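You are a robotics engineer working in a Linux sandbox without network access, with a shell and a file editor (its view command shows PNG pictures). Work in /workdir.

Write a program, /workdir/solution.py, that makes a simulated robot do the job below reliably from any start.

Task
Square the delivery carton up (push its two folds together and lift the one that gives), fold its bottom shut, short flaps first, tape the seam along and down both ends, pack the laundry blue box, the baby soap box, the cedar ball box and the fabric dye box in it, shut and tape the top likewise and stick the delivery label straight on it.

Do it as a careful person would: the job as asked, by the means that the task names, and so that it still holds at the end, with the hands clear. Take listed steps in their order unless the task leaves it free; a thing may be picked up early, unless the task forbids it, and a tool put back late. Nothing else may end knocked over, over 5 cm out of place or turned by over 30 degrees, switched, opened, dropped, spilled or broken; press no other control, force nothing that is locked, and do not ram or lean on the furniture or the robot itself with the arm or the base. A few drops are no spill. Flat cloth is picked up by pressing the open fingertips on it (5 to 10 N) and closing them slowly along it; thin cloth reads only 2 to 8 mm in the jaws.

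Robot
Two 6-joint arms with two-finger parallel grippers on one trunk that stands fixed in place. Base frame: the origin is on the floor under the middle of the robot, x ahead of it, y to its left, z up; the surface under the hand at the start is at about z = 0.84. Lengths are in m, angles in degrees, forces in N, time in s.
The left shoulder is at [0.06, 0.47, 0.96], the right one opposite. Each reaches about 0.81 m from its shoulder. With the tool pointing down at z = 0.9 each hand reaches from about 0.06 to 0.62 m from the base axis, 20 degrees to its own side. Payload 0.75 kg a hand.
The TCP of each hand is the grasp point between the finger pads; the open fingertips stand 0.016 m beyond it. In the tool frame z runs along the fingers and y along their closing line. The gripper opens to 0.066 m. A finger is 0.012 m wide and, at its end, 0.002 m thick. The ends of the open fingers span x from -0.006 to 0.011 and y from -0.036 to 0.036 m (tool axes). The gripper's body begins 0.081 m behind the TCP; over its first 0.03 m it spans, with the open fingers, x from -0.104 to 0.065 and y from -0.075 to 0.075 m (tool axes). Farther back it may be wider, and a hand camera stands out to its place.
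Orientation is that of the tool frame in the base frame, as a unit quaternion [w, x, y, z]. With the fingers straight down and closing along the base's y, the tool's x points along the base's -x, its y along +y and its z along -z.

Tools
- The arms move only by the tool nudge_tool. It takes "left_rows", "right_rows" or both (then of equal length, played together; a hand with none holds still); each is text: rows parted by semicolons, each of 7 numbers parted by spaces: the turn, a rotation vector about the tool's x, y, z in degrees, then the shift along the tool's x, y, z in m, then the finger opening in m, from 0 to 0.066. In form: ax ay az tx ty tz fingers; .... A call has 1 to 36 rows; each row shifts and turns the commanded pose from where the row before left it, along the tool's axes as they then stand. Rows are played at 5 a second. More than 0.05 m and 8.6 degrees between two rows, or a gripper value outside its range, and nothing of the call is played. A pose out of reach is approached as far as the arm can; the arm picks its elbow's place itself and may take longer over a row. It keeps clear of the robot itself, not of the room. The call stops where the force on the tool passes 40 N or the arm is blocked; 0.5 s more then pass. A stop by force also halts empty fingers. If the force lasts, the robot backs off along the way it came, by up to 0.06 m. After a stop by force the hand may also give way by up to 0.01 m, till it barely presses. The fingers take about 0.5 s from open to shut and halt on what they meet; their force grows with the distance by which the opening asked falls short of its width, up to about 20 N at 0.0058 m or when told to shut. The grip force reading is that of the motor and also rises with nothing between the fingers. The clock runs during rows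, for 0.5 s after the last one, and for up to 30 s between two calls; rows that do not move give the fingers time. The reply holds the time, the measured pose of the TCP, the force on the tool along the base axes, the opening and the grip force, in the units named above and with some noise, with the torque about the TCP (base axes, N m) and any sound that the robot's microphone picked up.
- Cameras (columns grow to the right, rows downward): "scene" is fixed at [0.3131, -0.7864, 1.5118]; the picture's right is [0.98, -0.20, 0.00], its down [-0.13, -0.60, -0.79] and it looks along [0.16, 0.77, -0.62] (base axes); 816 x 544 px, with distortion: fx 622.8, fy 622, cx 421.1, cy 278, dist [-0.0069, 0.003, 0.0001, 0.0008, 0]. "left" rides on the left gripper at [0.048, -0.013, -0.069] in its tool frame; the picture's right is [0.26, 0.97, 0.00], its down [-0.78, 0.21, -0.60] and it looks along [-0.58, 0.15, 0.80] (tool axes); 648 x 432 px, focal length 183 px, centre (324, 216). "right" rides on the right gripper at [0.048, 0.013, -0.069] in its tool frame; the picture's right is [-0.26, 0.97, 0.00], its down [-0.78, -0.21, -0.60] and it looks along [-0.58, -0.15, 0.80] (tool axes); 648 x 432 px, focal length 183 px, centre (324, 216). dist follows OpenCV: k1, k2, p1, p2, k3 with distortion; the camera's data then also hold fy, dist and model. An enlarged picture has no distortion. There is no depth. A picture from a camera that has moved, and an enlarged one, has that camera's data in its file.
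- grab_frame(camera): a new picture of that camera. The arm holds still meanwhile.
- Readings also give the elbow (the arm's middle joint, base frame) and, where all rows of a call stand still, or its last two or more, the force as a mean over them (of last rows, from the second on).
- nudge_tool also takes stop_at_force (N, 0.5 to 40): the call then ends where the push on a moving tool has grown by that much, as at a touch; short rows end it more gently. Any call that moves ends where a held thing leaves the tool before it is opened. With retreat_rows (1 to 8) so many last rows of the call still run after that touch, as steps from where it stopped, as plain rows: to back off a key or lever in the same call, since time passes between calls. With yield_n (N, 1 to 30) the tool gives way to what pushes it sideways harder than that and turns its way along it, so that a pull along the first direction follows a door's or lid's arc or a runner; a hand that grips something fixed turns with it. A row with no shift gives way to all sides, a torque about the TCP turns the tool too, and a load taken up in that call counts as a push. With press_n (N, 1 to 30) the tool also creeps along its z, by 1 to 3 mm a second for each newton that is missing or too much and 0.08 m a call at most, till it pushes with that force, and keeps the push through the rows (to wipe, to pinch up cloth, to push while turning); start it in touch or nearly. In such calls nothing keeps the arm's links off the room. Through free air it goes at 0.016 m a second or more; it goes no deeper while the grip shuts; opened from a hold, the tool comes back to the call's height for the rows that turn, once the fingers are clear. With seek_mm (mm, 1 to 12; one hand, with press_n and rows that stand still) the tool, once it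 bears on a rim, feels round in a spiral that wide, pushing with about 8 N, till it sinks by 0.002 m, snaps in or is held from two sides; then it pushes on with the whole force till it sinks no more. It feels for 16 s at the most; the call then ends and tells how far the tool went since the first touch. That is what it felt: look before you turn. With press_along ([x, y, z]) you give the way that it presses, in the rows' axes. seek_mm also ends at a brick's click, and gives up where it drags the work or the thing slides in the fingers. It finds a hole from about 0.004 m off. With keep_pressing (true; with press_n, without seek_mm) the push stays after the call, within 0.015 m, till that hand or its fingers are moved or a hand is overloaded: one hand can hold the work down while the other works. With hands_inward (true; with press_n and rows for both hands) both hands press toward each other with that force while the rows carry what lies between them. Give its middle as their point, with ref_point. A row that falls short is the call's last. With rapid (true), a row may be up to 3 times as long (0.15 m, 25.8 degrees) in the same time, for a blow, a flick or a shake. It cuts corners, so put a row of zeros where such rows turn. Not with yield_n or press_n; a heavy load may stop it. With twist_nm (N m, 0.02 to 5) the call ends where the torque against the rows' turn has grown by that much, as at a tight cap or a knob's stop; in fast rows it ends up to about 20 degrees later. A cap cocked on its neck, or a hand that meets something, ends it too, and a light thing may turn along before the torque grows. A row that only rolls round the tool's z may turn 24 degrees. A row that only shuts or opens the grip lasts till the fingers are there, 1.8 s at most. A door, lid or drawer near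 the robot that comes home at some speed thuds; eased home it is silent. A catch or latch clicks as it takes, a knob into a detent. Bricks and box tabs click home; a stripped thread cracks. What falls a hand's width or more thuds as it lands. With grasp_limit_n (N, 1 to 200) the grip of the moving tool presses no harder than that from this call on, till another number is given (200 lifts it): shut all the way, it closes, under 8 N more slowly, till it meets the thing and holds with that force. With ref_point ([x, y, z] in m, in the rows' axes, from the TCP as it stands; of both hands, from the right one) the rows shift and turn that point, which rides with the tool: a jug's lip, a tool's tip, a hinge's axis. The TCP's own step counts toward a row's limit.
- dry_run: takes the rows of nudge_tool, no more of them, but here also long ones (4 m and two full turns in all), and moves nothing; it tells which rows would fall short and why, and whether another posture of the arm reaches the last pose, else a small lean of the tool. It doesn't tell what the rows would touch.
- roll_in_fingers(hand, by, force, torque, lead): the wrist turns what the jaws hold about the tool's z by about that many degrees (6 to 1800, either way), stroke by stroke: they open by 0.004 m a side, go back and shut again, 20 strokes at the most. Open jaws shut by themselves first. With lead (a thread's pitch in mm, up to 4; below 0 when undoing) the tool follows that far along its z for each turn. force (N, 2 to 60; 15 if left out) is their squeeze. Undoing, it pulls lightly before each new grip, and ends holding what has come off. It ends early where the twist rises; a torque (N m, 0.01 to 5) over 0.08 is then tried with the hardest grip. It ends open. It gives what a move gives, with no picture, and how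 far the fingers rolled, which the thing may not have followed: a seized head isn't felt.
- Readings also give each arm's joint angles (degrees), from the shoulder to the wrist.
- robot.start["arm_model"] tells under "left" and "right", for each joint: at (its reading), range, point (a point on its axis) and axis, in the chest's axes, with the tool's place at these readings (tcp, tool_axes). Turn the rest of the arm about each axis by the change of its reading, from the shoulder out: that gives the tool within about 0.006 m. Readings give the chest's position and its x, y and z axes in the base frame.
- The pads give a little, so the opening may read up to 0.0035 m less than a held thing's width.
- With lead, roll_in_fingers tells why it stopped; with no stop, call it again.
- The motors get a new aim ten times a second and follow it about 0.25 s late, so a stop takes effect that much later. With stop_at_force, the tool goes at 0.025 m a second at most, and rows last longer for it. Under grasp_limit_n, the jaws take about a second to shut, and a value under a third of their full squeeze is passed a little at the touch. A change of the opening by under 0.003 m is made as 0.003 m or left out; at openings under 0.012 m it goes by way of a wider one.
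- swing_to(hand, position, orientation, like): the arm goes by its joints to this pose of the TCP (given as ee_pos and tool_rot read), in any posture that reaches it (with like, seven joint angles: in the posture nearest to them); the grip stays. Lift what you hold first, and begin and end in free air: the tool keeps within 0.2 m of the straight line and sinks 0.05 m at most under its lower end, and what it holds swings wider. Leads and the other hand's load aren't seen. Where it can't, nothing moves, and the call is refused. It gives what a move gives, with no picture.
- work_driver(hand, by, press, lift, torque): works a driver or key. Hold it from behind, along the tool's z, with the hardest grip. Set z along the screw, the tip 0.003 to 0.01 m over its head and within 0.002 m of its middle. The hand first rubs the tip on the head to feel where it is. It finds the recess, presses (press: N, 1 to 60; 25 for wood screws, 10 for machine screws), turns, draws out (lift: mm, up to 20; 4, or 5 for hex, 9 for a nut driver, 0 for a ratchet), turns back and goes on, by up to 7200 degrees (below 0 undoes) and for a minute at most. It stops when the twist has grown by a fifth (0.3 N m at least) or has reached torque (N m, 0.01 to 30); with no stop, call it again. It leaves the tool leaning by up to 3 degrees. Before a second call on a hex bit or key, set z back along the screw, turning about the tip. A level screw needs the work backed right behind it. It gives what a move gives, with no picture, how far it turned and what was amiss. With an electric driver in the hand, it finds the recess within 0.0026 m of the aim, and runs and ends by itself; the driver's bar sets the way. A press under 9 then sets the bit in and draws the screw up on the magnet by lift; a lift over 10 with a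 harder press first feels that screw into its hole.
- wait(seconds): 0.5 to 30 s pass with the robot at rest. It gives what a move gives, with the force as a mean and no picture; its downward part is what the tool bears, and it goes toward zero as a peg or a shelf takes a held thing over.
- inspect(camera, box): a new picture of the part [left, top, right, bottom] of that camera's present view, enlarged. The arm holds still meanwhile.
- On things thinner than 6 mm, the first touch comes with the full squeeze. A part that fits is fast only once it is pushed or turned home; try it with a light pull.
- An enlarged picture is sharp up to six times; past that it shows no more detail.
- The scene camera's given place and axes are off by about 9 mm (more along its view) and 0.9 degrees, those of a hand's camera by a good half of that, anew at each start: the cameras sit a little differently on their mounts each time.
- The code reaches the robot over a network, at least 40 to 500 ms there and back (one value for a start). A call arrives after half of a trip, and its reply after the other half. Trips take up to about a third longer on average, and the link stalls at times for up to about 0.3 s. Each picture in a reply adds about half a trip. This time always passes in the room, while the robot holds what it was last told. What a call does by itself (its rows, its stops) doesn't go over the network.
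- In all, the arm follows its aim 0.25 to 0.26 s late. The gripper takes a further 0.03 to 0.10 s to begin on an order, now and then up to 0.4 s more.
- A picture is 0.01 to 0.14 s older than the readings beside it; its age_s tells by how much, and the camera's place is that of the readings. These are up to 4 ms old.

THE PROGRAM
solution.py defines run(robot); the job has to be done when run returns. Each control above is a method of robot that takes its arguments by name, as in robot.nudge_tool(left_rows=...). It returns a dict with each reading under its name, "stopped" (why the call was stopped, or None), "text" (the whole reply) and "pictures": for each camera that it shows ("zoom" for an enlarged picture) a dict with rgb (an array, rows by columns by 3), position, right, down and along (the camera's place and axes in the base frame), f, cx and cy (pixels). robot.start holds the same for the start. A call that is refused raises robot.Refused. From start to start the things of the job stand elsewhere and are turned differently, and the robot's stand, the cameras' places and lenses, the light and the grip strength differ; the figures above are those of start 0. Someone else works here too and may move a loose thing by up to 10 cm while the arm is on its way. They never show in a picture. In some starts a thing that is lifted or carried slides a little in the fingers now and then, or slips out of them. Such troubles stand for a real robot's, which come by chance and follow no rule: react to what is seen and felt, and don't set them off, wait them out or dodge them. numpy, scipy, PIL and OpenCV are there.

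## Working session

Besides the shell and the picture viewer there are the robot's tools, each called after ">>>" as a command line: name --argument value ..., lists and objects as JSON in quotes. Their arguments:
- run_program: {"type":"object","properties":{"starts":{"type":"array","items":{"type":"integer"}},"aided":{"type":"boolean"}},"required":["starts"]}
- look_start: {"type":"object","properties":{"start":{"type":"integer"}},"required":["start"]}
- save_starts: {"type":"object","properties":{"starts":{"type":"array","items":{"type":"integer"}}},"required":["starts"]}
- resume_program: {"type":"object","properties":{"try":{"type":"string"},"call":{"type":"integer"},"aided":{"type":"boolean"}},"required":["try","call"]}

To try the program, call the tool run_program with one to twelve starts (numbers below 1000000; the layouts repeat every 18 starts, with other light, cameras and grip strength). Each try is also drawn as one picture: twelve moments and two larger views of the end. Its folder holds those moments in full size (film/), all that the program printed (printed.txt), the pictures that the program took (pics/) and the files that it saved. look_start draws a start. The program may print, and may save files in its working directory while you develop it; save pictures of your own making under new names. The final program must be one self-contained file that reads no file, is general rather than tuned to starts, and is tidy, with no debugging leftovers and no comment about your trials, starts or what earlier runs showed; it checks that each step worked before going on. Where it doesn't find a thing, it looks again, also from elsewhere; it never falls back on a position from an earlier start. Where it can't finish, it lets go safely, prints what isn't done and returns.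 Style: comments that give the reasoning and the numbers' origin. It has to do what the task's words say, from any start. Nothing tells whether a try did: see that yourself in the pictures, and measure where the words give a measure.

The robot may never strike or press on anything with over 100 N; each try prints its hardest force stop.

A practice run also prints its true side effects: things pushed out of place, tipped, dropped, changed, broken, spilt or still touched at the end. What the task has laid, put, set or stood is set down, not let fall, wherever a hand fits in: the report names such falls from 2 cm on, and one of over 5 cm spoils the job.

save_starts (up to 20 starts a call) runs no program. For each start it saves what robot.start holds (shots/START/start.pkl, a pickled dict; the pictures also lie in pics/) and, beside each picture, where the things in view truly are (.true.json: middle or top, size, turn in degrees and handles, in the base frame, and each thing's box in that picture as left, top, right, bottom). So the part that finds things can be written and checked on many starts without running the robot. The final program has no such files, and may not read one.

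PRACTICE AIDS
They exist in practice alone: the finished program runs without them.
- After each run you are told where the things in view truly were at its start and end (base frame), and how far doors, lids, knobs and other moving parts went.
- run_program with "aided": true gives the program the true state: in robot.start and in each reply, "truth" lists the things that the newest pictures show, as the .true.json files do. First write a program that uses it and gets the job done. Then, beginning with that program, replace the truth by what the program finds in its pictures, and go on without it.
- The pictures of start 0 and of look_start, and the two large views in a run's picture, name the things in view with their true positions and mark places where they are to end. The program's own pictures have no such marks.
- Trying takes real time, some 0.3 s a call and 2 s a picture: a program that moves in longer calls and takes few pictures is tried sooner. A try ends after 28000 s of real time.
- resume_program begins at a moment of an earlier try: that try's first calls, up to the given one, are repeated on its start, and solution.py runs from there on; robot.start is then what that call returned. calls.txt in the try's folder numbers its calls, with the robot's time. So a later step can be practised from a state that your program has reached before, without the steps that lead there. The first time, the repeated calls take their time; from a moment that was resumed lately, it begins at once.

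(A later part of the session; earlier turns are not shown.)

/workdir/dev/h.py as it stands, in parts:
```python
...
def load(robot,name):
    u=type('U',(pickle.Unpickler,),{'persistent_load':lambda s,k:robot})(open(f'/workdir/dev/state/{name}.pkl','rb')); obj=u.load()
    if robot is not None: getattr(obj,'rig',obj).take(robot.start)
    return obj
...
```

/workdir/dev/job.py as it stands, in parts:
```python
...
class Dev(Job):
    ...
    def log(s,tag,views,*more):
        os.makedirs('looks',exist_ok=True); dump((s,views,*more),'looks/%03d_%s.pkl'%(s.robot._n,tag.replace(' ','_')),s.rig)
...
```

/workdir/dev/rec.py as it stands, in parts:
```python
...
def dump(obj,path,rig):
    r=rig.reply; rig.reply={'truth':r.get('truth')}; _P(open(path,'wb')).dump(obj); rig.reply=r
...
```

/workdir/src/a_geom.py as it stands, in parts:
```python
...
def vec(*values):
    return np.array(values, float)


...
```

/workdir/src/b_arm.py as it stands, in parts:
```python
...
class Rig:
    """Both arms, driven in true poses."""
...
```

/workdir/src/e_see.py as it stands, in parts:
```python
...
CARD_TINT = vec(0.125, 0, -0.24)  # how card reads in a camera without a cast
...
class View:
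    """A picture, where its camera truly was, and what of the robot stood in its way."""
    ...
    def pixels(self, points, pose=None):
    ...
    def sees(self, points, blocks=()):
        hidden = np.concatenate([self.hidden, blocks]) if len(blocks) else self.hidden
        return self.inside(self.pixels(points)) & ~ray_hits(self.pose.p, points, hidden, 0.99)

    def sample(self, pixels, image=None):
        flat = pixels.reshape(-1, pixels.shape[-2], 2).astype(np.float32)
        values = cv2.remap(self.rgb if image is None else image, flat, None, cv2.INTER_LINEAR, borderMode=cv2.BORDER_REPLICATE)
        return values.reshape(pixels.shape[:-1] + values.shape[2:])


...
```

```bash
cd /workdir && cat src/h_look.py && cat src/z_job.py
```

```text
from f_calibrate import *
# ---------------------------------------------------------------- looking

PLATFORM = span((-0.3, 0.2), (-0.7, 0.7), (0.7, 0.833))  # what the arms stand on
WORK_AREA = vec(0.47, -0.1, TABLE)  # the middle of what both hands reach; the search for the carton starts here
CAMERA = vec(0.048, 0, -0.069)  # where a hand's camera rides, but for 13 mm to the side
IN_JAWS = vec(8, 1.5, 8, 1.5, 8, 1.5)  # how a held thing may sit off, in tool axes: the jaws fix it along their line
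HELD_DOWN = vec(8, 8, 3, 2, 2, 2)  # how the carton may slide and tip under the hands
LYING_STILL = vec(15, 15, 0.5, 0.1, 0.1, 8)  # how far a thing on the table may be from its guess: mm and degrees


class Looking:
    def blocks(self, without=None):
        """Everything that stands in the room, as far as it is known."""
        return np.concatenate([self.room, self.things(without)])

    def things(self, without=None, carried=False):
        known = [thing for thing in (self.carton, self.gun, self.label, self.feeder, *self.boards, *self.boxes)
                 if thing and thing.pose and thing is not without and (carried or not thing.holder)]
        return np.concatenate([np.zeros((0, 8, 3))] + [thing.blocks() for thing in known])

    def travel(self, arm, pose, grip=None, like=None):
        if grip is not None and grip != arm.grip:
            self.rig.move({arm: float(grip)})
        for tries_left in (2, 1, 0):
            try:
                return travel(self.rig, arm, pose, self.blocks(), like, self.held[arm.name])
            except Stopped:
                if not tries_left:
                    raise

    def rest(self, arm):
        """Fold the arm up at its own side, out of the other one's way and of the scene camera's view."""
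        q = vec(15 * arm.side, -25, 110, 0, 70, 0)
        self.travel(arm, arm.forward(q), None if arm.load else OPEN, q)

    def shot(self, camera):
        return View(self.rig.take(self.robot.grab_frame(camera=camera))['pictures'][camera], self.rig, camera)

    def watch(self, arm, point, distance, swerve=0, dip=45):
        """Take a picture of a point from about that far, from the arm's own side or `swerve` degrees round."""
        other = self.rig.arms[arm is self.left]
        blocks = np.concatenate([self.blocks(), other.solid(other.q)])
        toward = heading(point - arm.shoulder) + swerve
        for more, steeper, round_ in itertools.product((0, 0.05, 0.1, 0.18), (0, -12, 12, -24), (0, -20, 20)):
            # The free part of the picture is centred 14 degrees off the fingers' direction.
            eye = Pose(point, aim(toward + round_, dip + steeper)).ahead(-distance - more)
            pose = eye * Pose(R=rot_y(14)) * Pose(-CAMERA)
            q = arm.posture(pose, vec(0, 0, 90, 0, 0, 0))
            if (q is not None and arm.stretch(pose) < REACH and abs(q[4]) > 10
                    and gap_to(arm, q, blocks, self.held[arm.name]) > 0.035):
                if norm(pose.p - arm.pose.p) > 0.015 or np.abs(q - arm.q).max() > 6 or arm.grip < OPEN:
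                    self.travel(arm, pose, None if arm.load else OPEN, q)
                break
        return self.shot(arm.name)

    def find_flat_carton(self):
        """Find the flat carton, and calibrate the arms and the cameras on it."""
        rig = self.rig
        for swerve in (0, 25, -25):
            views = [self.watch(arm, WORK_AREA, 0.42, swerve * arm.side, 50) for arm in rig.arms] + [self.shot('scene')]
            start = vec(WORK_AREA[0], WORK_AREA[1] + WIDE / 2, 0)
            found = sweep_for(views, flat_blocks(start), ['tan'], 0.24, range(-24, 25, 8), step=0.012)[0] * on_table(start)
            place = vec(*found.p[:2], heading(found.R[:, 0]))
            self.carton = lying(found, 2)
            views = []
            for arm, other in (rig.arms, rig.arms[::-1]):
                self.rest(other)
                if arm is self.left:
                    self.rest(arm)
                    views.append(self.shot('scene'))
                for q in calibration_postures(arm, self.carton.pose.p, self.blocks()):
                    self.travel(arm, arm.forward(q), like=q)
                    views.append(self.shot(arm.name))
            place, agreement = calibrate(rig, views, place)
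            rig.take({})
            for arm in rig.arms:
                arm.q_goal, arm.goal = arm.q, arm.pose
            self.carton = lying(on_table(place), 2)
            print('calibrated', place, np.round(agreement, 2))
            if min(np.sort(agreement[1:10])[2], np.sort(agreement[10:])[2]) > 0.75:
                return views
        raise Trouble('the flat carton was not found')

    def fit_thing(self, thing, views, guess, spread=LYING_STILL, frame=Pose(), **options):
        """The pose near a guess, both in the axes of `frame`, that agrees best with the views, and how well it does."""
        def pose(values):
            return nudged(values, guess.p) * guess

        values, agreement = fit(views, lambda values: (frame * pose(values))(thing.shape), np.zeros(6), spread,
                                   thing.colours, self.things(thing, True), step=min(0.008, thing.size[1] / 10), **options)
        return pose(values), agreement

    def support(self, point):
        """The height of the table, or of the board, under a point."""
        over = [board for board in self.boards if board.pose
                and (np.abs(board.pose.inv()(point)[:2]) < board.size[:2] / 2).all()]
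        return TABLE + BOARD * bool(over)

    def search(self, thing, views, guess, reach, turns, enough=0.6):
        """Look for a thing on the table up to `reach` from a guess. Notes where it is, and tells how well it agrees, or 0."""
        pose, agreement = self.fit_thing(thing, views, guess)
        if agreement < enough + 0.2:
            for motion in sweep_for(views, guess(thing.shape), thing.colours, reach, turns, self.things(thing, True),
                                    min(0.008, thing.size[1] / 8))[:5]:
                pose, agreement = max((pose, agreement), self.fit_thing(thing, views, motion * guess), key=lambda pair: pair[1])
                if agreement > enough + 0.25:
                    break
        self.seen(thing, views, pose, agreement)
        if agreement > enough:
            thing.pose = pose
        return agreement * (agreement > enough)

    def survey(self):
        """Find everything on the table."""
        views = self.find_flat_carton()
        flat = self.carton.blocks()
        (near, right, _), (far, left, _) = flat.min((0, 1)), flat.max((0, 1))
        over_table = [view for view in views if view.pose.p[0] > near]
        (self.table_edge, self.table_slant), _ = fit(
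            over_table, lambda values: Pose((values[0], 0, TABLE), rot_z(values[1]))(span((0, 1), (-1.5, 1.5), (-0.001, 0))[None]),
            vec(near - 0.04, 0), vec(0.05, 1), ['white'], flat, (70, 25, 8, 4), step=0.02)
        corners = (self.table_edge, right - 0.35), (far + 0.1, left + 0.35)
        for swerve in (0, 30, -30):
            roll = spot(views, ['tape'], *corners, TABLE + 0.05, 0.1)
            goods = np.mean([spot(views, box.colours, *corners, TABLE + 0.035, 0.04) for box in self.boxes], 0)
            close = [self.watch(self.right, roll - 0.07 * X, 0.3, swerve + more, dip) for more, dip in ((0, 75), (45, 60))]
            self.rest(self.right)
            close += [self.watch(self.left, goods + 0.02 * X, 0.3, swerve + more, dip) for more, dip in ((30, 55), (-15, 70))]
            views += close
            found = [self.gun.pose or self.search(self.gun, close[:2], Pose(vec(*(roll - ROLL)[:2], TABLE + BOARD + 0.029)), 0.04, range(-40, 41, 10))]
            for box in self.boxes:
                guess = Pose(spot(close[2:], box.colours, *corners, TABLE + BOARD + box.size[2] / 2, 0.04))
                found.append(box.pose or self.search(box, close[2:] + views[:1], guess, 0.02, range(0, 180, 15)))
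            guess = Pose(spot(views, ['dark'], goods[:2] - (0, 0.15), goods[:2] + (0.3, 0.15), TABLE + BOARD + FEEDER[2] / 2, 0.1))
            found.append(self.feeder.pose or self.search(self.feeder, close[2:] + views[:1], guess, 0.05, range(-20, 21, 10), 0.35))
            top = (self.feeder.pose or guess) * Pose((-0.025, 0, FEEDER[2] / 2))
            found.append(self.label.pose or self.search(self.label, close[2:] + views[:1], top, 0.04, range(-10, 11, 5), 0.5))
            for board, middle, pair in zip(self.boards, (roll - ROLL, goods + 0.09 * X), (close[:2], close[2:])):
                found.append(board.pose or self.search(board, pair + views[:1], Pose(vec(*middle[:2], TABLE + BOARD)), 0.06, range(-20, 21, 5), 0.4))
            if all(found):
                break
        else:
            raise Trouble('not all the things of the job were found')
        # The instruction sheet leans away behind the carton; the hands keep out of that wedge.
        self.room = np.array([PLATFORM, on_table((self.table_edge, 0, self.table_slant))(span((0, 0.8), (-0.9, 0.9), (-0.14, 0))),
                              Pose((far + 0.09, (left + right) / 2, TABLE), rot_y(30))(span((0, 0.2), (-0.25, 0.2), (0, 0.35)))])

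    def see(self, thing, arm, distance=0.24, dip=65):
        """Find a thing that lies on the table anew; someone may have moved it by 0.1 m. Looks from three sides."""
        views = []
        for swerve in (0, 35, -35):
            views.append(self.watch(arm, thing.pose(thing.shape).mean((0, 1)), distance + abs(swerve) / 400, swerve, dip))
            if self.search(thing, views, thing.pose, 0.12 if swerve else 0.02, range(-45, 46, 15)):
                return
        raise Trouble(f'the {thing.name} was not found')

    def stays(self, thing, arm, within=0.004):
        """From where the hand is now, just before it takes a thing: is that still where it was seen?"""
        before = thing.pose
        return self.search(thing, [self.shot(arm.name)], before, 0.01, (0,), 0.5) and np.abs(
            thing.pose(thing.shape) - before(thing.shape)).max() < within

    def shots(self, *cameras):
        return [self.shot(camera) for camera in cameras]

    def see_held(self, thing, views):
        """Measure how a thing sits in the jaws. It may have slid down between them, or swung about their line."""
        hand = thing.holder.pose
        spread = IN_JAWS * (1 if thing is self.gun else vec(1, 1, 1, 3, 1, 3))  # a box is held at the fingertips only
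        down = unit((hand.R.T @ -Z) * (1, 0, 1))
        pose, agreement = thing.in_hand, 0
        for slide, swing in itertools.product((0, 0.015, 0.03), (0, 18, -18, 36, -36, 54, -54)):
            guess = (thing.in_hand + down * slide).turned(swing * Y, thing.pinch)
            found, score = self.fit_thing(thing, views, guess, spread, hand)
            if score > agreement + 0.08:
                pose, agreement = found, score
            if agreement > 0.65:
                break
        self.seen(thing, views, hand * pose, agreement)
        if agreement > 0.5:
            thing.in_hand = pose
            self.held[thing.holder.name] = pose(edge_points(thing.parts, 0.03))
        return agreement > 0.5

    def fit_carton(self, views, guess, spread=LYING_STILL):
        taped = guess.flaps[BOTTOM].max() > 45
        place = place_of(guess) if guess.lies else guess.pose

        def model(values):
            pose = nudged(values[:6], place.p) * place
            return lying(pose, values[6]) if guess.lies else Carton(pose, values[6], [guess.flaps[BOTTOM], values[7:]])

        prior = np.r_[np.zeros(6), guess.shear, guess.flaps[TOP]]
        spread = np.r_[spread, 0.3 if taped or guess.shear < 5 else 8, [10] * 4]
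        values, agreement = fit(views, lambda values: model(values).blocks(), prior, spread, guess.colours,
                                   self.things(self.carton, True), (20, 10, 5, 3))
        return model(values), agreement

    def find_carton(self, views, guesses, enough):
        """The carton that agrees best with the views, from guesses of which the likeliest comes first.

        If none agrees well enough where it is guessed, each is also tried up to 0.12 m and 30 degrees from there."""
        carton, agreement = guesses[0], 0
        for moved in (False, True):
            for guess in guesses if agreement < enough else ():
                motions = sweep_for(views, guess.blocks(), guess.colours, 0.12, range(-30, 31, 10))[:2] if moved else [Pose()]
                for motion in motions:
                    found, score = self.fit_carton(views, Carton(motion * guess.pose, guess.shear, guess.flaps))
                    if score > agreement + 0.04:
                        carton, agreement = found, score
        carton, agreement = self.fit_carton(views, carton)
        # Of two flaps that were pushed together, one may have stayed behind.
        differ = np.abs(guesses[-1].flaps - carton.flaps) > 20
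        for wall in np.flatnonzero(differ[TOP] & ~differ[BOTTOM].any()):
            mixed = carton.copy()
            mixed.flaps[TOP, wall] = guesses[-1].flaps[TOP, wall]
            found, score = self.fit_carton(views, mixed)
            if score > agreement and self.evidence(views, found) > self.evidence(views, carton) + 20:
                carton, agreement = found, score
        self.seen_carton(views, carton, agreement)
        return carton, agreement

    def evidence(self, views, carton):
        """How many more points of the outline lie on an edge than not. Unlike their share, a hidden flap adds nothing."""
        outlines = [Outline(view, carton.blocks(), self.things(self.carton, True)).match(carton.colours, 3) for view in views]
        return sum(2 * (np.abs(outline.misses(outline.points)) < 1.5).sum() - len(outline.at) for outline in outlines)

    def short_flap_angle(self, views, wall):
        """A folded short flap is not on the carton's outline, but its edge shows bright against the dark inside."""
        carton, angles = self.carton, np.arange(56, 112)
        edge = [[(x, FLAP + beyond, 0) for x in np.linspace(-0.06, 0.06, 13)] for beyond in (-0.003, 0.003)]
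        points = np.array([carton.flap(wall, angle)(edge) for angle in angles])
        contrast, in_the_way = 0, np.delete(carton.blocks(), (3 * RIGHT + 2, 3 * LEFT + 2), 0)
        for view in views:
            seen = view.sees(points.reshape(-1, 3), in_the_way).reshape(points.shape[:-1]).all(1)
            bright = np.log(view.sample(view.pixels(points)).mean(-1) + 20)
            contrast = contrast + (seen * np.clip(bright[:, 0] - bright[:, 1], -0.6, 0.6)).sum(1)
        return angles[gaussian_filter1d(contrast, 1.5).argmax()] if contrast.max() > 4 else carton.flaps[TOP, wall]

    def see_carton(self, *others):
        """Draw both hands back, and find the carton's place and its folds from them. `others` is how else it may be."""
        views = []
        for swerve in (0, 25, -25):
            middle = self.carton.blocks().mean((0, 1))
            views += [self.watch(arm, middle, 0.36, swerve, 45) for arm in self.rig.arms if not arm.load]
            views += [] if swerve else [self.shot('scene')]
            carton, agreement = self.find_carton(views, [self.carton, *others], 0.72)
            if agreement > 0.6:
                self.carton = carton
                for wall in (RIGHT, LEFT):
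                    if carton.flaps[TOP, wall] > 72 and carton.flaps[TOP, [FAR, NEAR]].max() < 25:
                        carton.flaps[TOP, wall] = self.short_flap_angle(views, wall)
                return
        raise Trouble('the carton was not found as it should be')

    def carton_stays(self):
        """From where the hands are now, just before they touch the carton: is it still where it was seen?"""
        carton, agreement = self.find_carton(self.shots('left', 'right', 'scene'), [self.carton], 0.55)
        # From so near, with the hands in the way, a corner may seem up to 10 mm off.
        if agreement > 0.55 and np.abs(carton.blocks()[::3] - self.carton.blocks()[::3]).max() > 0.015:
            self.carton = carton
            raise Trouble('the carton has been moved')

    def track_carton(self):
        """While the left hand holds the carton's lid down: follow how it has slid or tipped. Returns the views."""
        views = self.shots('left', 'scene')
        carton, agreement = self.fit_carton(views, self.carton, HELD_DOWN)
        self.seen_carton(views, carton, agreement)
        if agreement < 0.4:
            raise Trouble('the carton is no longer under the left hand')
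        if agreement > 0.6:
            self.carton.pose = carton.pose
        self.steer = np.zeros(3)  # what the roller has been steered by so far is now in the carton's pose
        return views

    def carry(self, arm, thing, mass, pinch=TIP):
        """Note that the hand now holds the thing, at that z of the tool. The jaws have squared and centred it."""
        seat = arm.pose.inv() * thing.pose
        seat = seat.turned(np.degrees(np.cross(seat.R[:, 1], Y)) * np.sign(seat.R[1, 1]), pinch * Z)
        thing.holder, thing.in_hand, thing.pinch = arm, seat - Y * seat(thing.handle)[1], pinch * Z
        arm.load = (mass, thing.in_hand.p, arm.opening)
        self.held[arm.name] = thing.in_hand(edge_points(thing.parts, 0.03))

    def let_go(self, thing):
        arm = thing.holder
        thing.pose, thing.holder = arm.pose * thing.in_hand, None
        arm.load, self.held[arm.name] = None, ()

    def set_down(self, thing, place, opening, like=None):
        """Lay a held thing on the table, as it has been seen to sit in the jaws."""
        rig, arm = self.rig, thing.holder
        low = place * thing.in_hand.inv()
        self.travel(arm, low + 0.09 * Z, like=like)
        rig.move({arm: low + 0.025 * Z}, speed=0.08)
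        rig.settle(arm)
        rig.move({arm: low}, speed=0.03)
        self.let_go(thing)
        thing.pose = place
        rig.move({arm: [opening, low + 0.11 * Z]}, speed=0.08)

    def seen_carton(self, views, carton, agreement):
        pass

    def seen(self, thing, views, pose, agreement):
        pass
from q_label import *
# ---------------------------------------------------------------- the job


class Job(Looking, Squaring, Closing, Taping, Turning, Packing, Labelling):
    def __init__(self, robot):
        self.robot, self.rig = robot, Rig(robot)
        self.left, self.right = self.rig.arms
        self.held = {'left': (), 'right': ()}
        self.carton = self.gun_home = None
        self.strips, self.in_one_piece = 0, False  # how often the present seam has been taped, and how the last time
        self.lane, self.steer = LANES[0], np.zeros(3)
        self.gun = Thing('tape gun', ['red', 'tape'], (0.306, 0.125, 0.058), GUN_BLOCKS, GUN_SHAPE, HANDLE)
        self.boxes = [Thing(name, [colour], size) for name, colour, size in GOODS]
        self.label, self.feeder = Thing('label', ['white'], LABEL), Thing('label feeder', ['dark'], FEEDER)
        self.boards = [Thing(name, ['grey'], (0.34, wide, BOARD), span((-0.17, 0.17), (-wide / 2, wide / 2), (-BOARD, 0))[None],
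                             block((0, 0, 0), (0.34, wide, 0.0004))[None])
                       for name, wide in (('tape gun board', 0.16), ('goods board', 0.22))]
        # Till the table has been surveyed, the hands keep 0.1 m above it, and clear of its far side.
        self.room = np.array([PLATFORM, span((0.2, 1.1), (-0.9, 0.9), (0.7, TABLE + 0.1)), span((0.68, 1.1), (-0.9, 0.9), (0.7, 1.3))])

    def work_place(self, upright):
        """Where both hands reach the standing carton best, between the two boards (from a search over the moves)."""
        right, left = self.boards[0].blocks()[..., 1].max(), self.boards[1].blocks()[..., 1].min()
        if upright:
            x = self.table_edge + 0.065
            return Pose((x, min(max(-0.12 - 0.5 * (x - 0.335), right + 0.2), left - 0.145), TABLE + LID), rot_z(np.interp(x, (0.335, 0.435), (134, 130))))
        # On its open flaps it tips easily, so it goes as far onto the table as the left hand can follow.
        x = max(0.375, min(self.table_edge + 0.095, 0.415), self.table_edge + 0.06)
        return Pose((x, min(max(-0.155, right + 0.155), left - 0.15), TABLE + HINGE[0] + FLAP), rot_z(np.interp(x, (0.39, 0.43), (121, 118))))

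    def steps(self):
        """Per step: what it is, how it is done, how to tell that it is done, and whether the carton stands upright
        for it (None as long as it is too limp to be slid back to its place)."""
        def bent(least, *walls):
            return lambda: self.carton.flaps[TOP, list(walls)].min() > least

        def packing(box, end, side):
            return f'pack the {box.name}', lambda: self.pack(box, end, side), lambda: not box.pose, True

        return [
            ('open the flat carton', self.square_up, lambda: self.carton.shear >= OPENED, None),
            ('square the carton up', self.square_up, lambda: not self.carton.lies, None),
            ('fold the short bottom flaps', self.fold_short_flaps, bent(55, LEFT, RIGHT), None),
            ('crease the short bottom flaps', self.crease_short_flaps, bent(CREASED, LEFT, RIGHT), None),
            ('fold the long bottom flaps', self.fold_long_flaps, bent(45, FAR, NEAR), False),
            ('tape the bottom', lambda: self.tape(self.boards[0].pose.p[1] - 0.16), self.is_taped, False),
            ('turn the carton over', lambda: self.turn_over(self.work_place(True)), self.is_turned, False),
            ('spread the long top flaps', self.spread_long_flaps, lambda: self.carton.flaps[TOP, [FAR, NEAR]].max() < -28, True),
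            *map(packing, self.boxes, (1, -1, 1, -1), (-1, -1, 1, 1)),
            ('fold the short top flaps', self.fold_short_flaps, bent(55, LEFT, RIGHT), True),
            ('fold the long top flaps', self.fold_long_flaps_over_goods, bent(42, FAR, NEAR), True),
            ('tape the top', lambda: self.tape(self.gun_home.p[1]), self.is_taped, True),
            ('put the tape gun back', self.put_gun_back, self.is_gun_back, None),
            ('stick the label on', self.put_label, self.is_labelled, True),
        ]

    def square_up(self):
        if self.carton.shear < OPENED:
            self.open_tube()
        else:
            self.stand_tube(self.work_place(False))

    def achieve(self, goal, act, reached, upright):
        for _ in range(6):
            if upright is not None and not any(arm.load for arm in self.rig.arms):
                place = self.work_place(upright)
                off = place.inv() * self.carton.pose
                if norm(off.p[:2]) > 0.015 or abs(heading(off.R[:, 0])) > 5:
                    self.attempt('slide the carton back', lambda: self.shift_carton(place))
            self.attempt(goal, act)
            if reached():
                return
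            print(f'! {goal}: not yet')
        raise Trouble(f'six tries to {goal} failed')

    def attempt(self, goal, act):
        """Do something once, get clear if it goes wrong, and see what has become of the carton."""
        before = self.carton.copy()
        try:
            act()
        except (Trouble, self.robot.Refused) as trouble:
            print(f'! {goal}: {trouble}')
            self.troubled()
            self.recover()
        if not self.carton.lies:
            self.carton.come_to_rest()
        if before.lies:
            self.see_carton(before, lying(place_of(before), 2))
        elif before.flaps[BOTTOM, NEAR] == self.carton.flaps[BOTTOM, NEAR]:
            self.see_carton(before)
        else:
            self.see_carton()  # its outline does not tell which end is up

    def recover(self):
        """Draw the hands back, look for what has slipped out of them, and lay the gun down for a fresh grip."""
        for _ in range(3):
            try:
                fallen = [thing for thing in (self.gun, *self.boxes) if thing.holder and thing.holder.has_lost_load()]
                for thing in fallen:
                    self.let_go(thing)
                if self.gun.holder:
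                    self.draw_back(self.right)  # the left hand holds the carton against the tape's pull till then
                self.draw_back(*[arm for arm in self.rig.arms if arm is not self.gun.holder])
                for thing in fallen:
                    self.find_gun() if thing is self.gun else self.account_for(thing)
                if self.gun.holder:
                    self.show_gun()
                    self.lay_gun(self.gun.pose.p[1])
                return
            except (Trouble, self.robot.Refused) as trouble:
                print(f'! get clear: {trouble}')
                self.troubled()
        raise Trouble('the hands cannot get clear')

    def draw_back(self, *arms):
        """Hands that push against each other give way together, or one would shove the carton off the table."""
        empty, ways = [arm for arm in arms if not len(self.held[arm.name])], {}
        for arm in empty:
            arm.load = None
        if empty:
            self.rig.move({arm: (arm.pose, max(arm.grip, 0.03)) for arm in empty})
        for arm, back in itertools.product(arms, (0, 0.02, 0.05)):
            up = 0.13 if self.gun.holder is arm else 0.06  # far enough for the tape to tear off
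            way = [arm.pose.ahead(-back / 2) + 0.01 * Z, arm.pose.ahead(-back) + up * Z]
            if arm.courses([arm.pose] + way, 1.0):
                ways[arm] = way
        if ways:
            self.rig.move(ways, speed=0.08)

    def clear_away(self):
        """Put down what the hands still hold, and fold both arms up."""
        for box in self.boxes:
            if box.holder is self.left:
                self.set_down(box, box.pose, OPEN)
            elif box.holder:
                self.stow(box, 0, 1)
        if self.gun_home and not self.is_gun_back():
            self.put_gun_back()
        for arm in self.rig.arms:
            self.rest(arm)

    def troubled(self):
        pass


def run(robot):
    job = Job(robot)
    steps = job.steps()
    try:
        job.survey()
        while steps:
            job.achieve(*steps[0])
            del steps[0]
    except (Trouble, robot.Refused) as trouble:
        print(f'Stopped, because {trouble}. Not done: {", ".join(step[0] for step in steps)}.')
    try:
        job.clear_away()
    except (Trouble, robot.Refused) as trouble:
        print(f'Not all is cleared away, because {trouble}.')
```

```bash
cd /workdir && ls shots | tr '\n' ' ' && ls shots/1002 shots/1002/pics && cat dev/casts.py && cat dev/job.py && cat shots/1002/pics/000_left.true.json | head -50
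```

```text
0 1 10 100 1002 101 102 103 104 105 106 107 108 109 11 110 111 112 113 114 115 116 117 118 119 12 120 121 122 123 124 125 126 127 128 129 13 130 131 132 133 134 135 136 137 138 139 14 140 141 142 143 144 145 146 147 148 149 15 150 151 152 153 154 155 156 157 158 16 17 18 19 2 20 21 22 23 24 25 26 27 28 29 3 30 31 32 33 34 35 36 37 38 39 4 40 41 42 43 44 45 46 47 48 49 5 50 51 52 53 54 55 6 7 8 9 shots/1002:
pics
start.pkl

shots/1002/pics:
000_left.json
000_left.png
000_left.true.json
000_right.json
000_right.png
000_right.true.json
000_scene.json
000_scene.png
000_scene.true.json
from job import *
import json
out=[]
for d in sorted(glob.glob('/workdir/shots/*'),key=lambda d:int(d.split('/')[-1])):
    S=pickle.load(open(d+'/start.pkl','rb')); rig=Rig(type('r',(),{'start':S})())
    T=sum([json.load(open(f)) if isinstance(json.load(open(f)),list) else json.load(open(f)).get('things',[]) for f in glob.glob(d+'/pics/*.true.json')],[])
    t=[x for x in T if x['name']=='delivery carton left wall']
    if not t: print(d,'none'); continue
    c=vec(*(t[0].get('centre') or t[0].get('middle')))
    P=np.array([(c[0]+x,c[1]+y,.852) for x in np.linspace(-.09,.09,9) for y in np.linspace(-.26,.04,13)]); o=[]
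    for cam in ('left','right','scene'):
        v=View(S['pictures'][cam],rig,cam); rgb=v.sample(v.pixels(P),v.raw)[v.inside(v.pixels(P))]; rgb=rgb[rgb[:,1]>70]
        if len(rgb)>15: L=np.log(rgb+4); o.append([*(np.median(L-L[:,1:2],0)-CARD_TINT)[::2],np.median(rgb[:,1])])
        else: o.append([np.nan]*3)
    out.append(o)
    if np.nanmax(np.abs(np.array(o)[:,:2]))>.075: print(d[15:],np.round(o,2).tolist())
A=np.array(out); print(np.nanstd(A,0).round(3),np.nanmin(A,0).round(2),np.nanmax(A,0).round(2))
"""dev: the real Job, with every look compared with the truth and logged"""
from rec import *
import builtins
_print=builtins.print
def _p(*a,**k):
    with open('log.txt','a') as f: _print(re.sub(r' +',' ',' '.join(map(str,a))).replace('[ ','['),file=f)
mm=lambda v,n=0:(np.asarray(v)*1000).round(n).astype(float if n else int)
def fake(T): return type('r',(),{'reply':{'truth':list(T.values())}})()
STEPS='survey open square short crease long tape turn spread pack1 pack2 pack3 pack4 short2 top tape2 home label end'.split()
class Dev(Job):
    real=True; table_slant=-.65; cheat=False; verbose=False
    def __init__(s,robot):
        Job.__init__(s,robot); s.T={}
    def refusals(s,robot): return open('log.txt').read().count('refused') if os.path.exists('log.txt') else 0
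    def T_(s,views=()):
        T={}
        for v in views: T.update(v.truth)
        T.update(truth(s.rig)); return T
    def shot(s,c):
        v=Job.shot(s,c); s.T.update(v.truth); return v
    def troubled(s):
        import traceback; print('  at call',s.robot._n,' < '.join(f'{f.name}:{f.lineno}' for f in traceback.extract_tb(sys.exc_info()[2])[::-1]))
        dump(s,'trouble_%03d.pkl'%s.robot._n,s.rig); s.troubles=getattr(s,'troubles',0)+1
        if s.troubles>s.patience: raise SystemError('enough')
    patience=6
    def find_flat_carton(s):
        V=Job.find_flat_carton(s)
        if s.T:
            t=tmodel(fake(s.T)); G=place_of(s.carton)*place_of(t).inv(); p=place_of(t).p; R=rot_z(heading(G.R[:,0]))
            s.rig.gauge=G=Pose(G(p)*(1,1,0)+p*Z-R@p,R)
            for v in V: v.truth={k:h._gauged(t,G) for k,t in v.truth.items()}
            print('gauge',mm(G(p)-p),round(heading(R[:,0]),1),[a.error.round(1).tolist() for a in s.rig.arms])
        s.log('cal',V); return V
    def log(s,tag,views,*more):
        os.makedirs('looks',exist_ok=True); dump((s,views,*more),'looks/%03d_%s.pkl'%(s.robot._n,tag.replace(' ','_')),s.rig)
    def true_pose(s,thing,views=()):
        T=s.T_(views); t=T.get({'tape gun':'red tape gun'}.get(thing.name,thing.name))
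        if not t: return None,None
        if thing is s.gun and thing.holder:
            P=s.right.pose.inv(); c=P(t['centre']); u=unit(c-P(t['handles'][0])-.0165*Y); w=unit(np.cross(u,Y)); return s.right.pose*Pose(c,np.column_stack([u,np.cross(w,u),w])),t
        yaw=t['yaw']+(90 if thing.name[-4:] in('abel','eder','oard') else 0)
        return Pose(vec(*t['centre'])+Z*BOARD/2*thing.name.endswith('board'),rot_z(yaw)),t
    def seen(s,thing,views,pose,agreement):
        P,t=s.true_pose(thing,views); o=[pose.p]
        if P and thing is s.gun and thing.holder:
            I=s.right.pose.inv(); piv=lambda p:'%.1f'%math.degrees(math.asin((I*p).R[2,0])); s.true_in_hand=I*P
            o=['roller err',mm(I(pose(ROLLER))-I(P(ROLLER))),'piv',piv(pose),'true',piv(P),mm((I*P).p)]
        elif P: o=['err',mm(pose.p-P.p,1),'yaw %.1f'%wrap(heading(pose.R[:,0])-heading(P.R[:,0]),180)]+(['tilt',t['tilt']] if t['tilt'] else [])
        print(f'[{s.robot._n}] see',thing.name.split()[-1 if thing.name[-1]!='x' else 0],'held'*bool(thing.holder),'%.2f'%agreement,*o)
        s.log(thing.name+'_held'*bool(thing.holder),views,thing,pose,P)
    def see_held(s,thing,cams):
        s.true_in_hand=None; ok=Job.see_held(s,thing,cams)
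        if s.cheat and thing is s.gun and s.true_in_hand: thing.in_hand=s.true_in_hand
        return ok
    def true_carton(s,views=()):
        T=s.T_(views)
        if not T: return None
        t=s.rig.tc=tmodel(fake(T),getattr(s.rig,'tc',None)); return t if t is None or t.lies else canon(t,s.carton.seam)
    def seen_carton(s,views,c,agreement):
        t=s.true_carton(views); d=lambda a:str(np.round(a).astype(int)).replace('  ',' ')
        print(f'[{s.robot._n}] see carton %.2f'%agreement,mm(c.pose.p),'s %.0f sh %.0f'%(c.seam,c.shear),d(c.flaps[1]),*(['err',mm(c.pose.p-t.pose.p,1),'%.1f %.1f'%(wrap(c.seam-t.seam),c.shear-t.shear),d(c.flaps[1]-t.flaps[1])] if t else []))
        s.log('carton',views,s.carton,c,t)
    def note(s,tag):
        t=s.true_carton() if s.verbose else None
        if t: print('  ',tag,f'n={s.robot._n}','dC',mm(t.pose.p-s.carton.pose.p),'ds %.0f sh %.0f'%(wrap(t.seam-s.carton.seam),t.shear),t.flaps[1].round().astype(int),*['%s%s op%.0f'%(a.name[0],mm(a.pose.p-a.goal.p),a.opening*1000) for a in s.rig.arms],*heard(s.rig))
    def look(s,tag):
        if not s.verbose or not s.T: return
        c=s.true_carton(); R=s.right; P,_=s.true_pose(s.gun); P=P or R.pose*s.gun.in_hand; Ci=s.carton.pose.inv()
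        print('  ',*mm((tag[0],tag[1]-LID)),'dC',mm((Ci*c.pose).p),'ro',mm(c.pose.inv()(P(ROLLER))-LID*Z),'miss',mm(Ci.R@tag[3]),'st',mm(Ci.R@s.steer),'piv%.0f'%math.degrees(math.asin((R.pose.inv()*P).R[2,0])),*[x[7:] for x in heard(s.rig)])
    def tl(s,tag):
        t=truth(s.rig).get('label'); Ci=s.carton.pose.inv()
        if s.verbose: print('  ',tag,t and (mm(Ci(t['centre'])-LID*Z),'yaw %.0f'%wrap(t['yaw']-90-s.carton.seam,180),t['tilt']),'tips',*[mm(Ci(a.pose.ahead(TIP).p)-LID*Z) for a in s.rig.arms],*heard(s.rig))
def go(robot,first='survey',last='end',src=None,**kw):
    """src: run folder whose state before step `first` is taken up"""
    import traceback; builtins.print=_p
    if src: j=undump(f'/workdir/runs/{src}/before_{first}.pkl',robot); j.rig.take(robot.start)
    else: j=Dev(robot)
    vars(j).update(kw); t=time.time(); j.rig.job=j
    for name in STEPS[STEPS.index(first):STEPS.index(last)+1]:
        dump(j,f'before_{name}.pkl',j.rig); print(f'== {name} call {robot._n} t={time.time()-t:.0f} made {robot._n-1-j.refusals(robot)}')
        try: j.survey() if name=='survey' else j.clear_away() if name=='end' else j.achieve(*j.steps()[STEPS.index(name)-1])
        except Trouble as e: print('TROUBLE',e,'call',robot._n); j.troubled(); _print('TROUBLE',name,e); return j
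    if name!='end': dump(j,f'before_{STEPS[STEPS.index(name)+1]}.pkl',j.rig)
    print('== finished call',robot._n,'made',robot._n-1-j.refusals(robot)); return j
def at_call(j,run,n):
    """put the arms of an undumped job where they were at that call"""
    for l in open(f'/workdir/runs/{run}/texts.txt'):
        if l.startswith(f'#{n} '):
            for a in j.rig.arms:
                g=eval(re.search(a.name+r'_joint angles: (\[.*?\])',l)[1]); a.read=vec(*g[:2],*g[3:])*a.signs; a.q=a.q_goal=a.read+a.error; a.pose=a.goal=a.forward(a.q); a.grip=a.opening=float(re.search(a.name+r'_opening: ([\d.]+)',l)[1])
{"time_s": 0.0, "things": [{"name": "laundry blue box", "centre": [0.435, 0.2, 0.869], "size": [0.07, 0.042, 0.036], "yaw": -90.0, "tilt": 0, "foot_top_z": [0.851, 0.887]}, {"name": "delivery carton inside", "top": [0.4, -0.115, 0.918], "size": [0.208, 0.138], "yaw": -90.0}, {"name": "baby soap box", "centre": [0.435, 0.09, 0.868], "size": [0.08, 0.046, 0.034], "yaw": -90.0, "tilt": 0, "foot_top_z": [0.851, 0.885]}, {"name": "cedar ball box", "centre": [0.35, 0.2, 0.87], "size": [0.074, 0.044, 0.038], "yaw": -90.0, "tilt": 0, "foot_top_z": [0.851, 0.889]}, {"name": "fabric dye box", "centre": [0.35, 0.09, 0.867], "size": [0.066, 0.04, 0.032], "yaw": -90.0, "tilt": 0, "foot_top_z": [0.851, 0.883]}, {"name": "delivery label", "centre": [0.56, 0.145, 0.926], "size": [0.076, 0.114, 0.0], "yaw": -90.0, "tilt": 0, "foot_top_z": [0.925, 0.927]}, {"name": "delivery carton left bottom flap", "centre": [0.36, -0.08, 0.848], "handles": [[0.33, -0.104, 0.849]], "moves": "turns", "axis": [0.0, -1.0, 0.03], "pivot": [0.398, -0.08, 0.848], "now": 0.0, "shut_open": [90.0, 0.0]}, {"name": "delivery carton front bottom flap", "centre": [0.356, -0.115, 0.842], "handles": [[0.326, -0.079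, 0.842]], "moves": "turns", "axis": [0.0, 1.0, 0.0], "pivot": [0.394, -0.115, 0.842], "now": 0.0, "shut_open": [90.0, 0.0]}, {"name": "delivery carton back bottom flap", "centre": [0.356, -0.265, 0.851], "handles": [[0.326, -0.301, 0.851]], "moves": "turns", "axis": [0.0, -1.0, 0.0], "pivot": [0.394, -0.265, 0.851], "now": 0.0, "shut_open": [90.0, 0.0]}, {"name": "delivery carton left wall", "centre": [0.445, -0.08, 0.848], "moves": "turns", "axis": [-1.0, 0.0, 0.0], "pivot": [0.445, -0.155, 0.849], "now": 2.0, "shut_open": [90.0, 0.0]}, {"name": "delivery carton right bottom flap", "centre": [0.36, -0.3, 0.844], "handles": [[0.33, -0.276, 0.844]], "moves": "turns", "axis": [0.0, 1.0, -0.03], "pivot": [0.398, -0.3, 0.844], "now": -0.0, "shut_open": [90.0, 0.0]}, {"name": "delivery carton back wall", "centre": [0.445, -0.265, 0.851], "moves": "turns", "axis": [-1.0, 0.0, 0.0], "pivot": [0.445, -0.375, 0.849], "now": 178.0, "shut_open": [90.0, 0.0]}, {"name": "delivery carton right wall", "centre": [0.445, -0.3, 0.844], "moves": "turns", "axis": [-1.0, 0.0, 0.0], "pivot": [0.445, -0.225, 0.843], "now": 2.0, "shut_open": [90.0, 0.0]}, {"name": "delivery carton left top flap", "centre": [0.53, -0.08, 0.848], "handles": [[0.56, -0.08, 0.848]], "moves": "turns", "axis": [0.0, 1.0, -0.03], "pivot": [0.492, -0.08, 0.848], "now": 0.0, "shut_open": [90.0, 0.0]}, {"name": "delivery carton front top flap", "centre": [0.534, -0.115, 0.842], "handles": [[0.564, -0.115, 0.842]], "moves": "turns", "axis": [0.0, -1.0, 0.0], "pivot": [0.496, -0.115, 0.842], "now": 0.0, "shut_open": [90.0, 0.0]}, {"name": "delivery carton back top flap", "centre": [0.534, -0.265, 0.851], "handles": [[0.564, -0.265, 0.851]], "moves": "turns", "axis": [0.0, 1.0, 0.0], "pivot": [0.496, -0.265, 0.851], "now":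 0.0, "shut_open": [90.0, 0.0]}]}
```

```bash
cd /workdir/dev && cat > expo.py <<'E'
"""per camera: card brightness, cast, share of clipped pixels, blur, noise"""
from job import *
import json
out=[];ids=[]
for d in sorted(glob.glob('/workdir/shots/*'),key=lambda d:int(d.split('/')[-1])):
    S=pickle.load(open(d+'/start.pkl','rb')); rig=Rig(type('r',(),{'start':S})())
    T=sum([json.load(open(f)).get('things',[]) for f in glob.glob(d+'/pics/*.true.json')],[])
    t=[x for x in T if x['name']=='delivery carton left wall']
    if not t: print(d,'none'); continue
    c=vec(*(t[0].get('centre') or t[0].get('middle')))
    P=np.array([(c[0]+x,c[1]+y,.852) for x in np.linspace(-.09,.09,19) for y in np.linspace(-.26,.04,27)]); o=[]
    for cam in ('left','right','scene'):
        v=View(S['pictures'][cam],rig,cam); rgb=v.sample(v.pixels(P),v.raw)[v.sees(P)]
        im=S['pictures'][cam]['rgb'].astype(np.float32)
        g=im.mean(-1); noise=np.median(np.abs(g-cv2.GaussianBlur(g,(0,0),1.5)))*1.48
        if len(rgb)>15: L=np.log(rgb+4); o.append([*(np.median(L-L[:,1:2],0)-CARD_TINT)[::2],np.percentile(rgb[:,1],75),(rgb[:,0]>250).mean(),np.percentile(g,95),noise])
        else: o.append([np.nan]*6)
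    out.append(o); ids.append(int(d[15:]))
A=np.array(out); ids=np.array(ids); pickle.dump((ids,A),open('/tmp/expo.pkl','wb'))
for k,cam in enumerate(('left','right','scene')):
    print(cam)
    for j,n in enumerate(('r/g','b/g','card g','clip','p95','noise')):
        x=A[:,k,j]; o=np.argsort(np.nan_to_num(x,nan=np.nanmedian(x)))
        print('  ',n,np.nanpercentile(x,[0,5,25,50,75,95,100]).round(2),'low',ids[o[:4]],'high',ids[o[-5:]])
E
python3 expo.py
```

```text
left
   r/g [-0.11 -0.03 -0.    0.01  0.04  0.08  0.19] low [142 152 101 129] high [113 108 132  55   9]
   b/g [-0.1  -0.09 -0.05 -0.02  0.    0.04  0.17] low [ 55 111   9 132] high [133   1 101  28 142]
   card g [100.71 112.54 136.9  148.98 157.54 174.29 250.64] low [131  36  55  53] high [102   3 152 144 142]
   clip [0.   0.   0.   0.   0.   0.   0.39] low [0 1 2 3] high [ 156  158  157 1002  142]
   p95 [158.33 202.2  221.5  235.5  246.   254.48 254.67] low [ 36 131 137  55] high [120  52  39 155 144]
   noise [0.92 1.07 1.26 1.59 2.16 2.56 2.73] low [156 101  42   9] high [102 131  31 152   0]
right
   r/g [-0.07 -0.05 -0.01  0.01  0.03  0.06  0.1 ] low [ 49 115  30 158] high [ 22 132 143  27 135]
   b/g [-0.11 -0.09 -0.04 -0.02  0.01  0.03  0.08] low [143 142  22 156] high [158  13 140 100 150]
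   card g [101.6  114.11 130.65 140.52 152.03 164.13 169.19] low [ 53  16 114  31] high [ 10 140 113  46  54]
   clip [0. 0. 0. 0. 0. 0. 0.] low [0 1 2 3] high [ 155  156  157  158 1002]
   p95 [181.   192.67 215.08 230.5  243.   252.33 254.67] low [53 33 31  0] high [ 24  10  28 113  54]
   noise [0.95 1.02 1.32 1.65 2.24 2.64 2.81] low [151 150  53  40] high [136  23  12 119   0]
scene
   r/g [-0.09 -0.04 -0.01  0.01  0.03  0.07  0.16] low [113  30 105  49] high [107  31  14 117 132]
   b/g [-0.14 -0.08 -0.04 -0.01  0.    0.04  0.07] low [ 132  126 1002  111] high [140 149 133  13  15]
   card g [113.29 120.17 136.92 147.33 158.39 173.23 189.91] low [142   6 131   0] high [129  13 133  41 158]
   clip [0. 0. 0. 0. 0. 0. 0.] low [0 1 2 3] high [ 155  156  157  158 1002]
   p95 [141.33 174.75 191.92 205.5  222.58 240.42 253.33] low [142  39  16   0] high [121 133  30 146 158]
   noise [0.94 0.99 1.23 1.69 2.23 2.71 2.89] low [107  46 146   5] high [ 52 149 125  47 143]
```

```bash
cd /workdir/dev && python3 - <<'E'
import pickle,numpy as np,cv2,glob
ids,A=pickle.load(open('/tmp/expo.pkl','rb'))
for s in (1002,142,144,152,132,9,55,53,131,36): print(s,A[list(ids).index(s)].round(2).tolist())
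ims=[np.hstack([cv2.resize(cv2.imread(f'/workdir/shots/{s}/pics/000_{c}.png'),(480,320)) for c in ('left','right','scene')]) for s in (1002,142,144,132)]
cv2.imwrite('/tmp/m.png',np.vstack(ims))
print(len(glob.glob('/workdir/runs/119_start1002/pics/*.png')))
E
```

```text
1002 [[nan, nan, nan, nan, nan, nan], [0.02, -0.09, 139.56, 0.0, 226.67, 1.33], [0.04, -0.12, 146.13, 0.0, 188.33, 1.36]]
142 [[-0.11, 0.17, 250.64, 0.39, 251.33, 2.09], [0.06, -0.11, 134.92, 0.0, 227.67, 2.54], [0.04, -0.09, 113.29, 0.0, 141.33, 1.84]]
144 [[-0.02, -0.0, 196.24, 0.0, 254.67, 1.08], [0.02, -0.01, 126.79, 0.0, 212.67, 1.41], [-0.01, -0.0, 138.66, 0.0, 203.33, 1.68]]
152 [[-0.04, 0.03, 192.01, 0.0, 248.33, 2.72], [-0.04, 0.01, 162.17, 0.0, 239.67, 1.05], [-0.02, 0.01, 157.04, 0.0, 221.0, 1.02]]
132 [[0.1, -0.09, 118.02, 0.0, 205.0, 1.49], [0.07, -0.09, 138.27, 0.0, 229.33, 1.15], [0.16, -0.14, 148.24, 0.0, 198.33, 1.6]]
9 [[0.19, -0.09, 172.66, 0.0, 242.67, 1.07], [0.03, -0.03, 142.64, 0.0, 228.0, 1.38], [0.0, -0.02, 138.8, 0.0, 192.0, 1.69]]
55 [[0.13, -0.1, 108.97, 0.0, 200.0, 2.05], [0.03, -0.07, 138.93, 0.0, 232.0, 2.42], [0.03, -0.04, 159.77, 0.0, 219.0, 1.36]]
53 [[0.04, -0.08, 109.27, 0.0, 204.0, 1.91], [0.04, -0.08, 101.6, 0.0, 181.0, 1.0], [0.03, -0.06, 144.28, 0.0, 228.0, 1.78]]
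131 [[0.02, -0.05, 100.71, 0.0, 169.33, 2.6], [-0.01, -0.02, 135.73, 0.0, 230.67, 2.14], [0.01, -0.05, 119.84, 0.0, 186.67, 1.08]]
36 [[-0.02, 0.03, 104.86, 0.0, 158.33, 2.46], [0.02, -0.03, 147.72, 0.0, 243.0, 1.22], [0.02, -0.02, 147.98, 0.0, 210.67, 1.2]]
69
```

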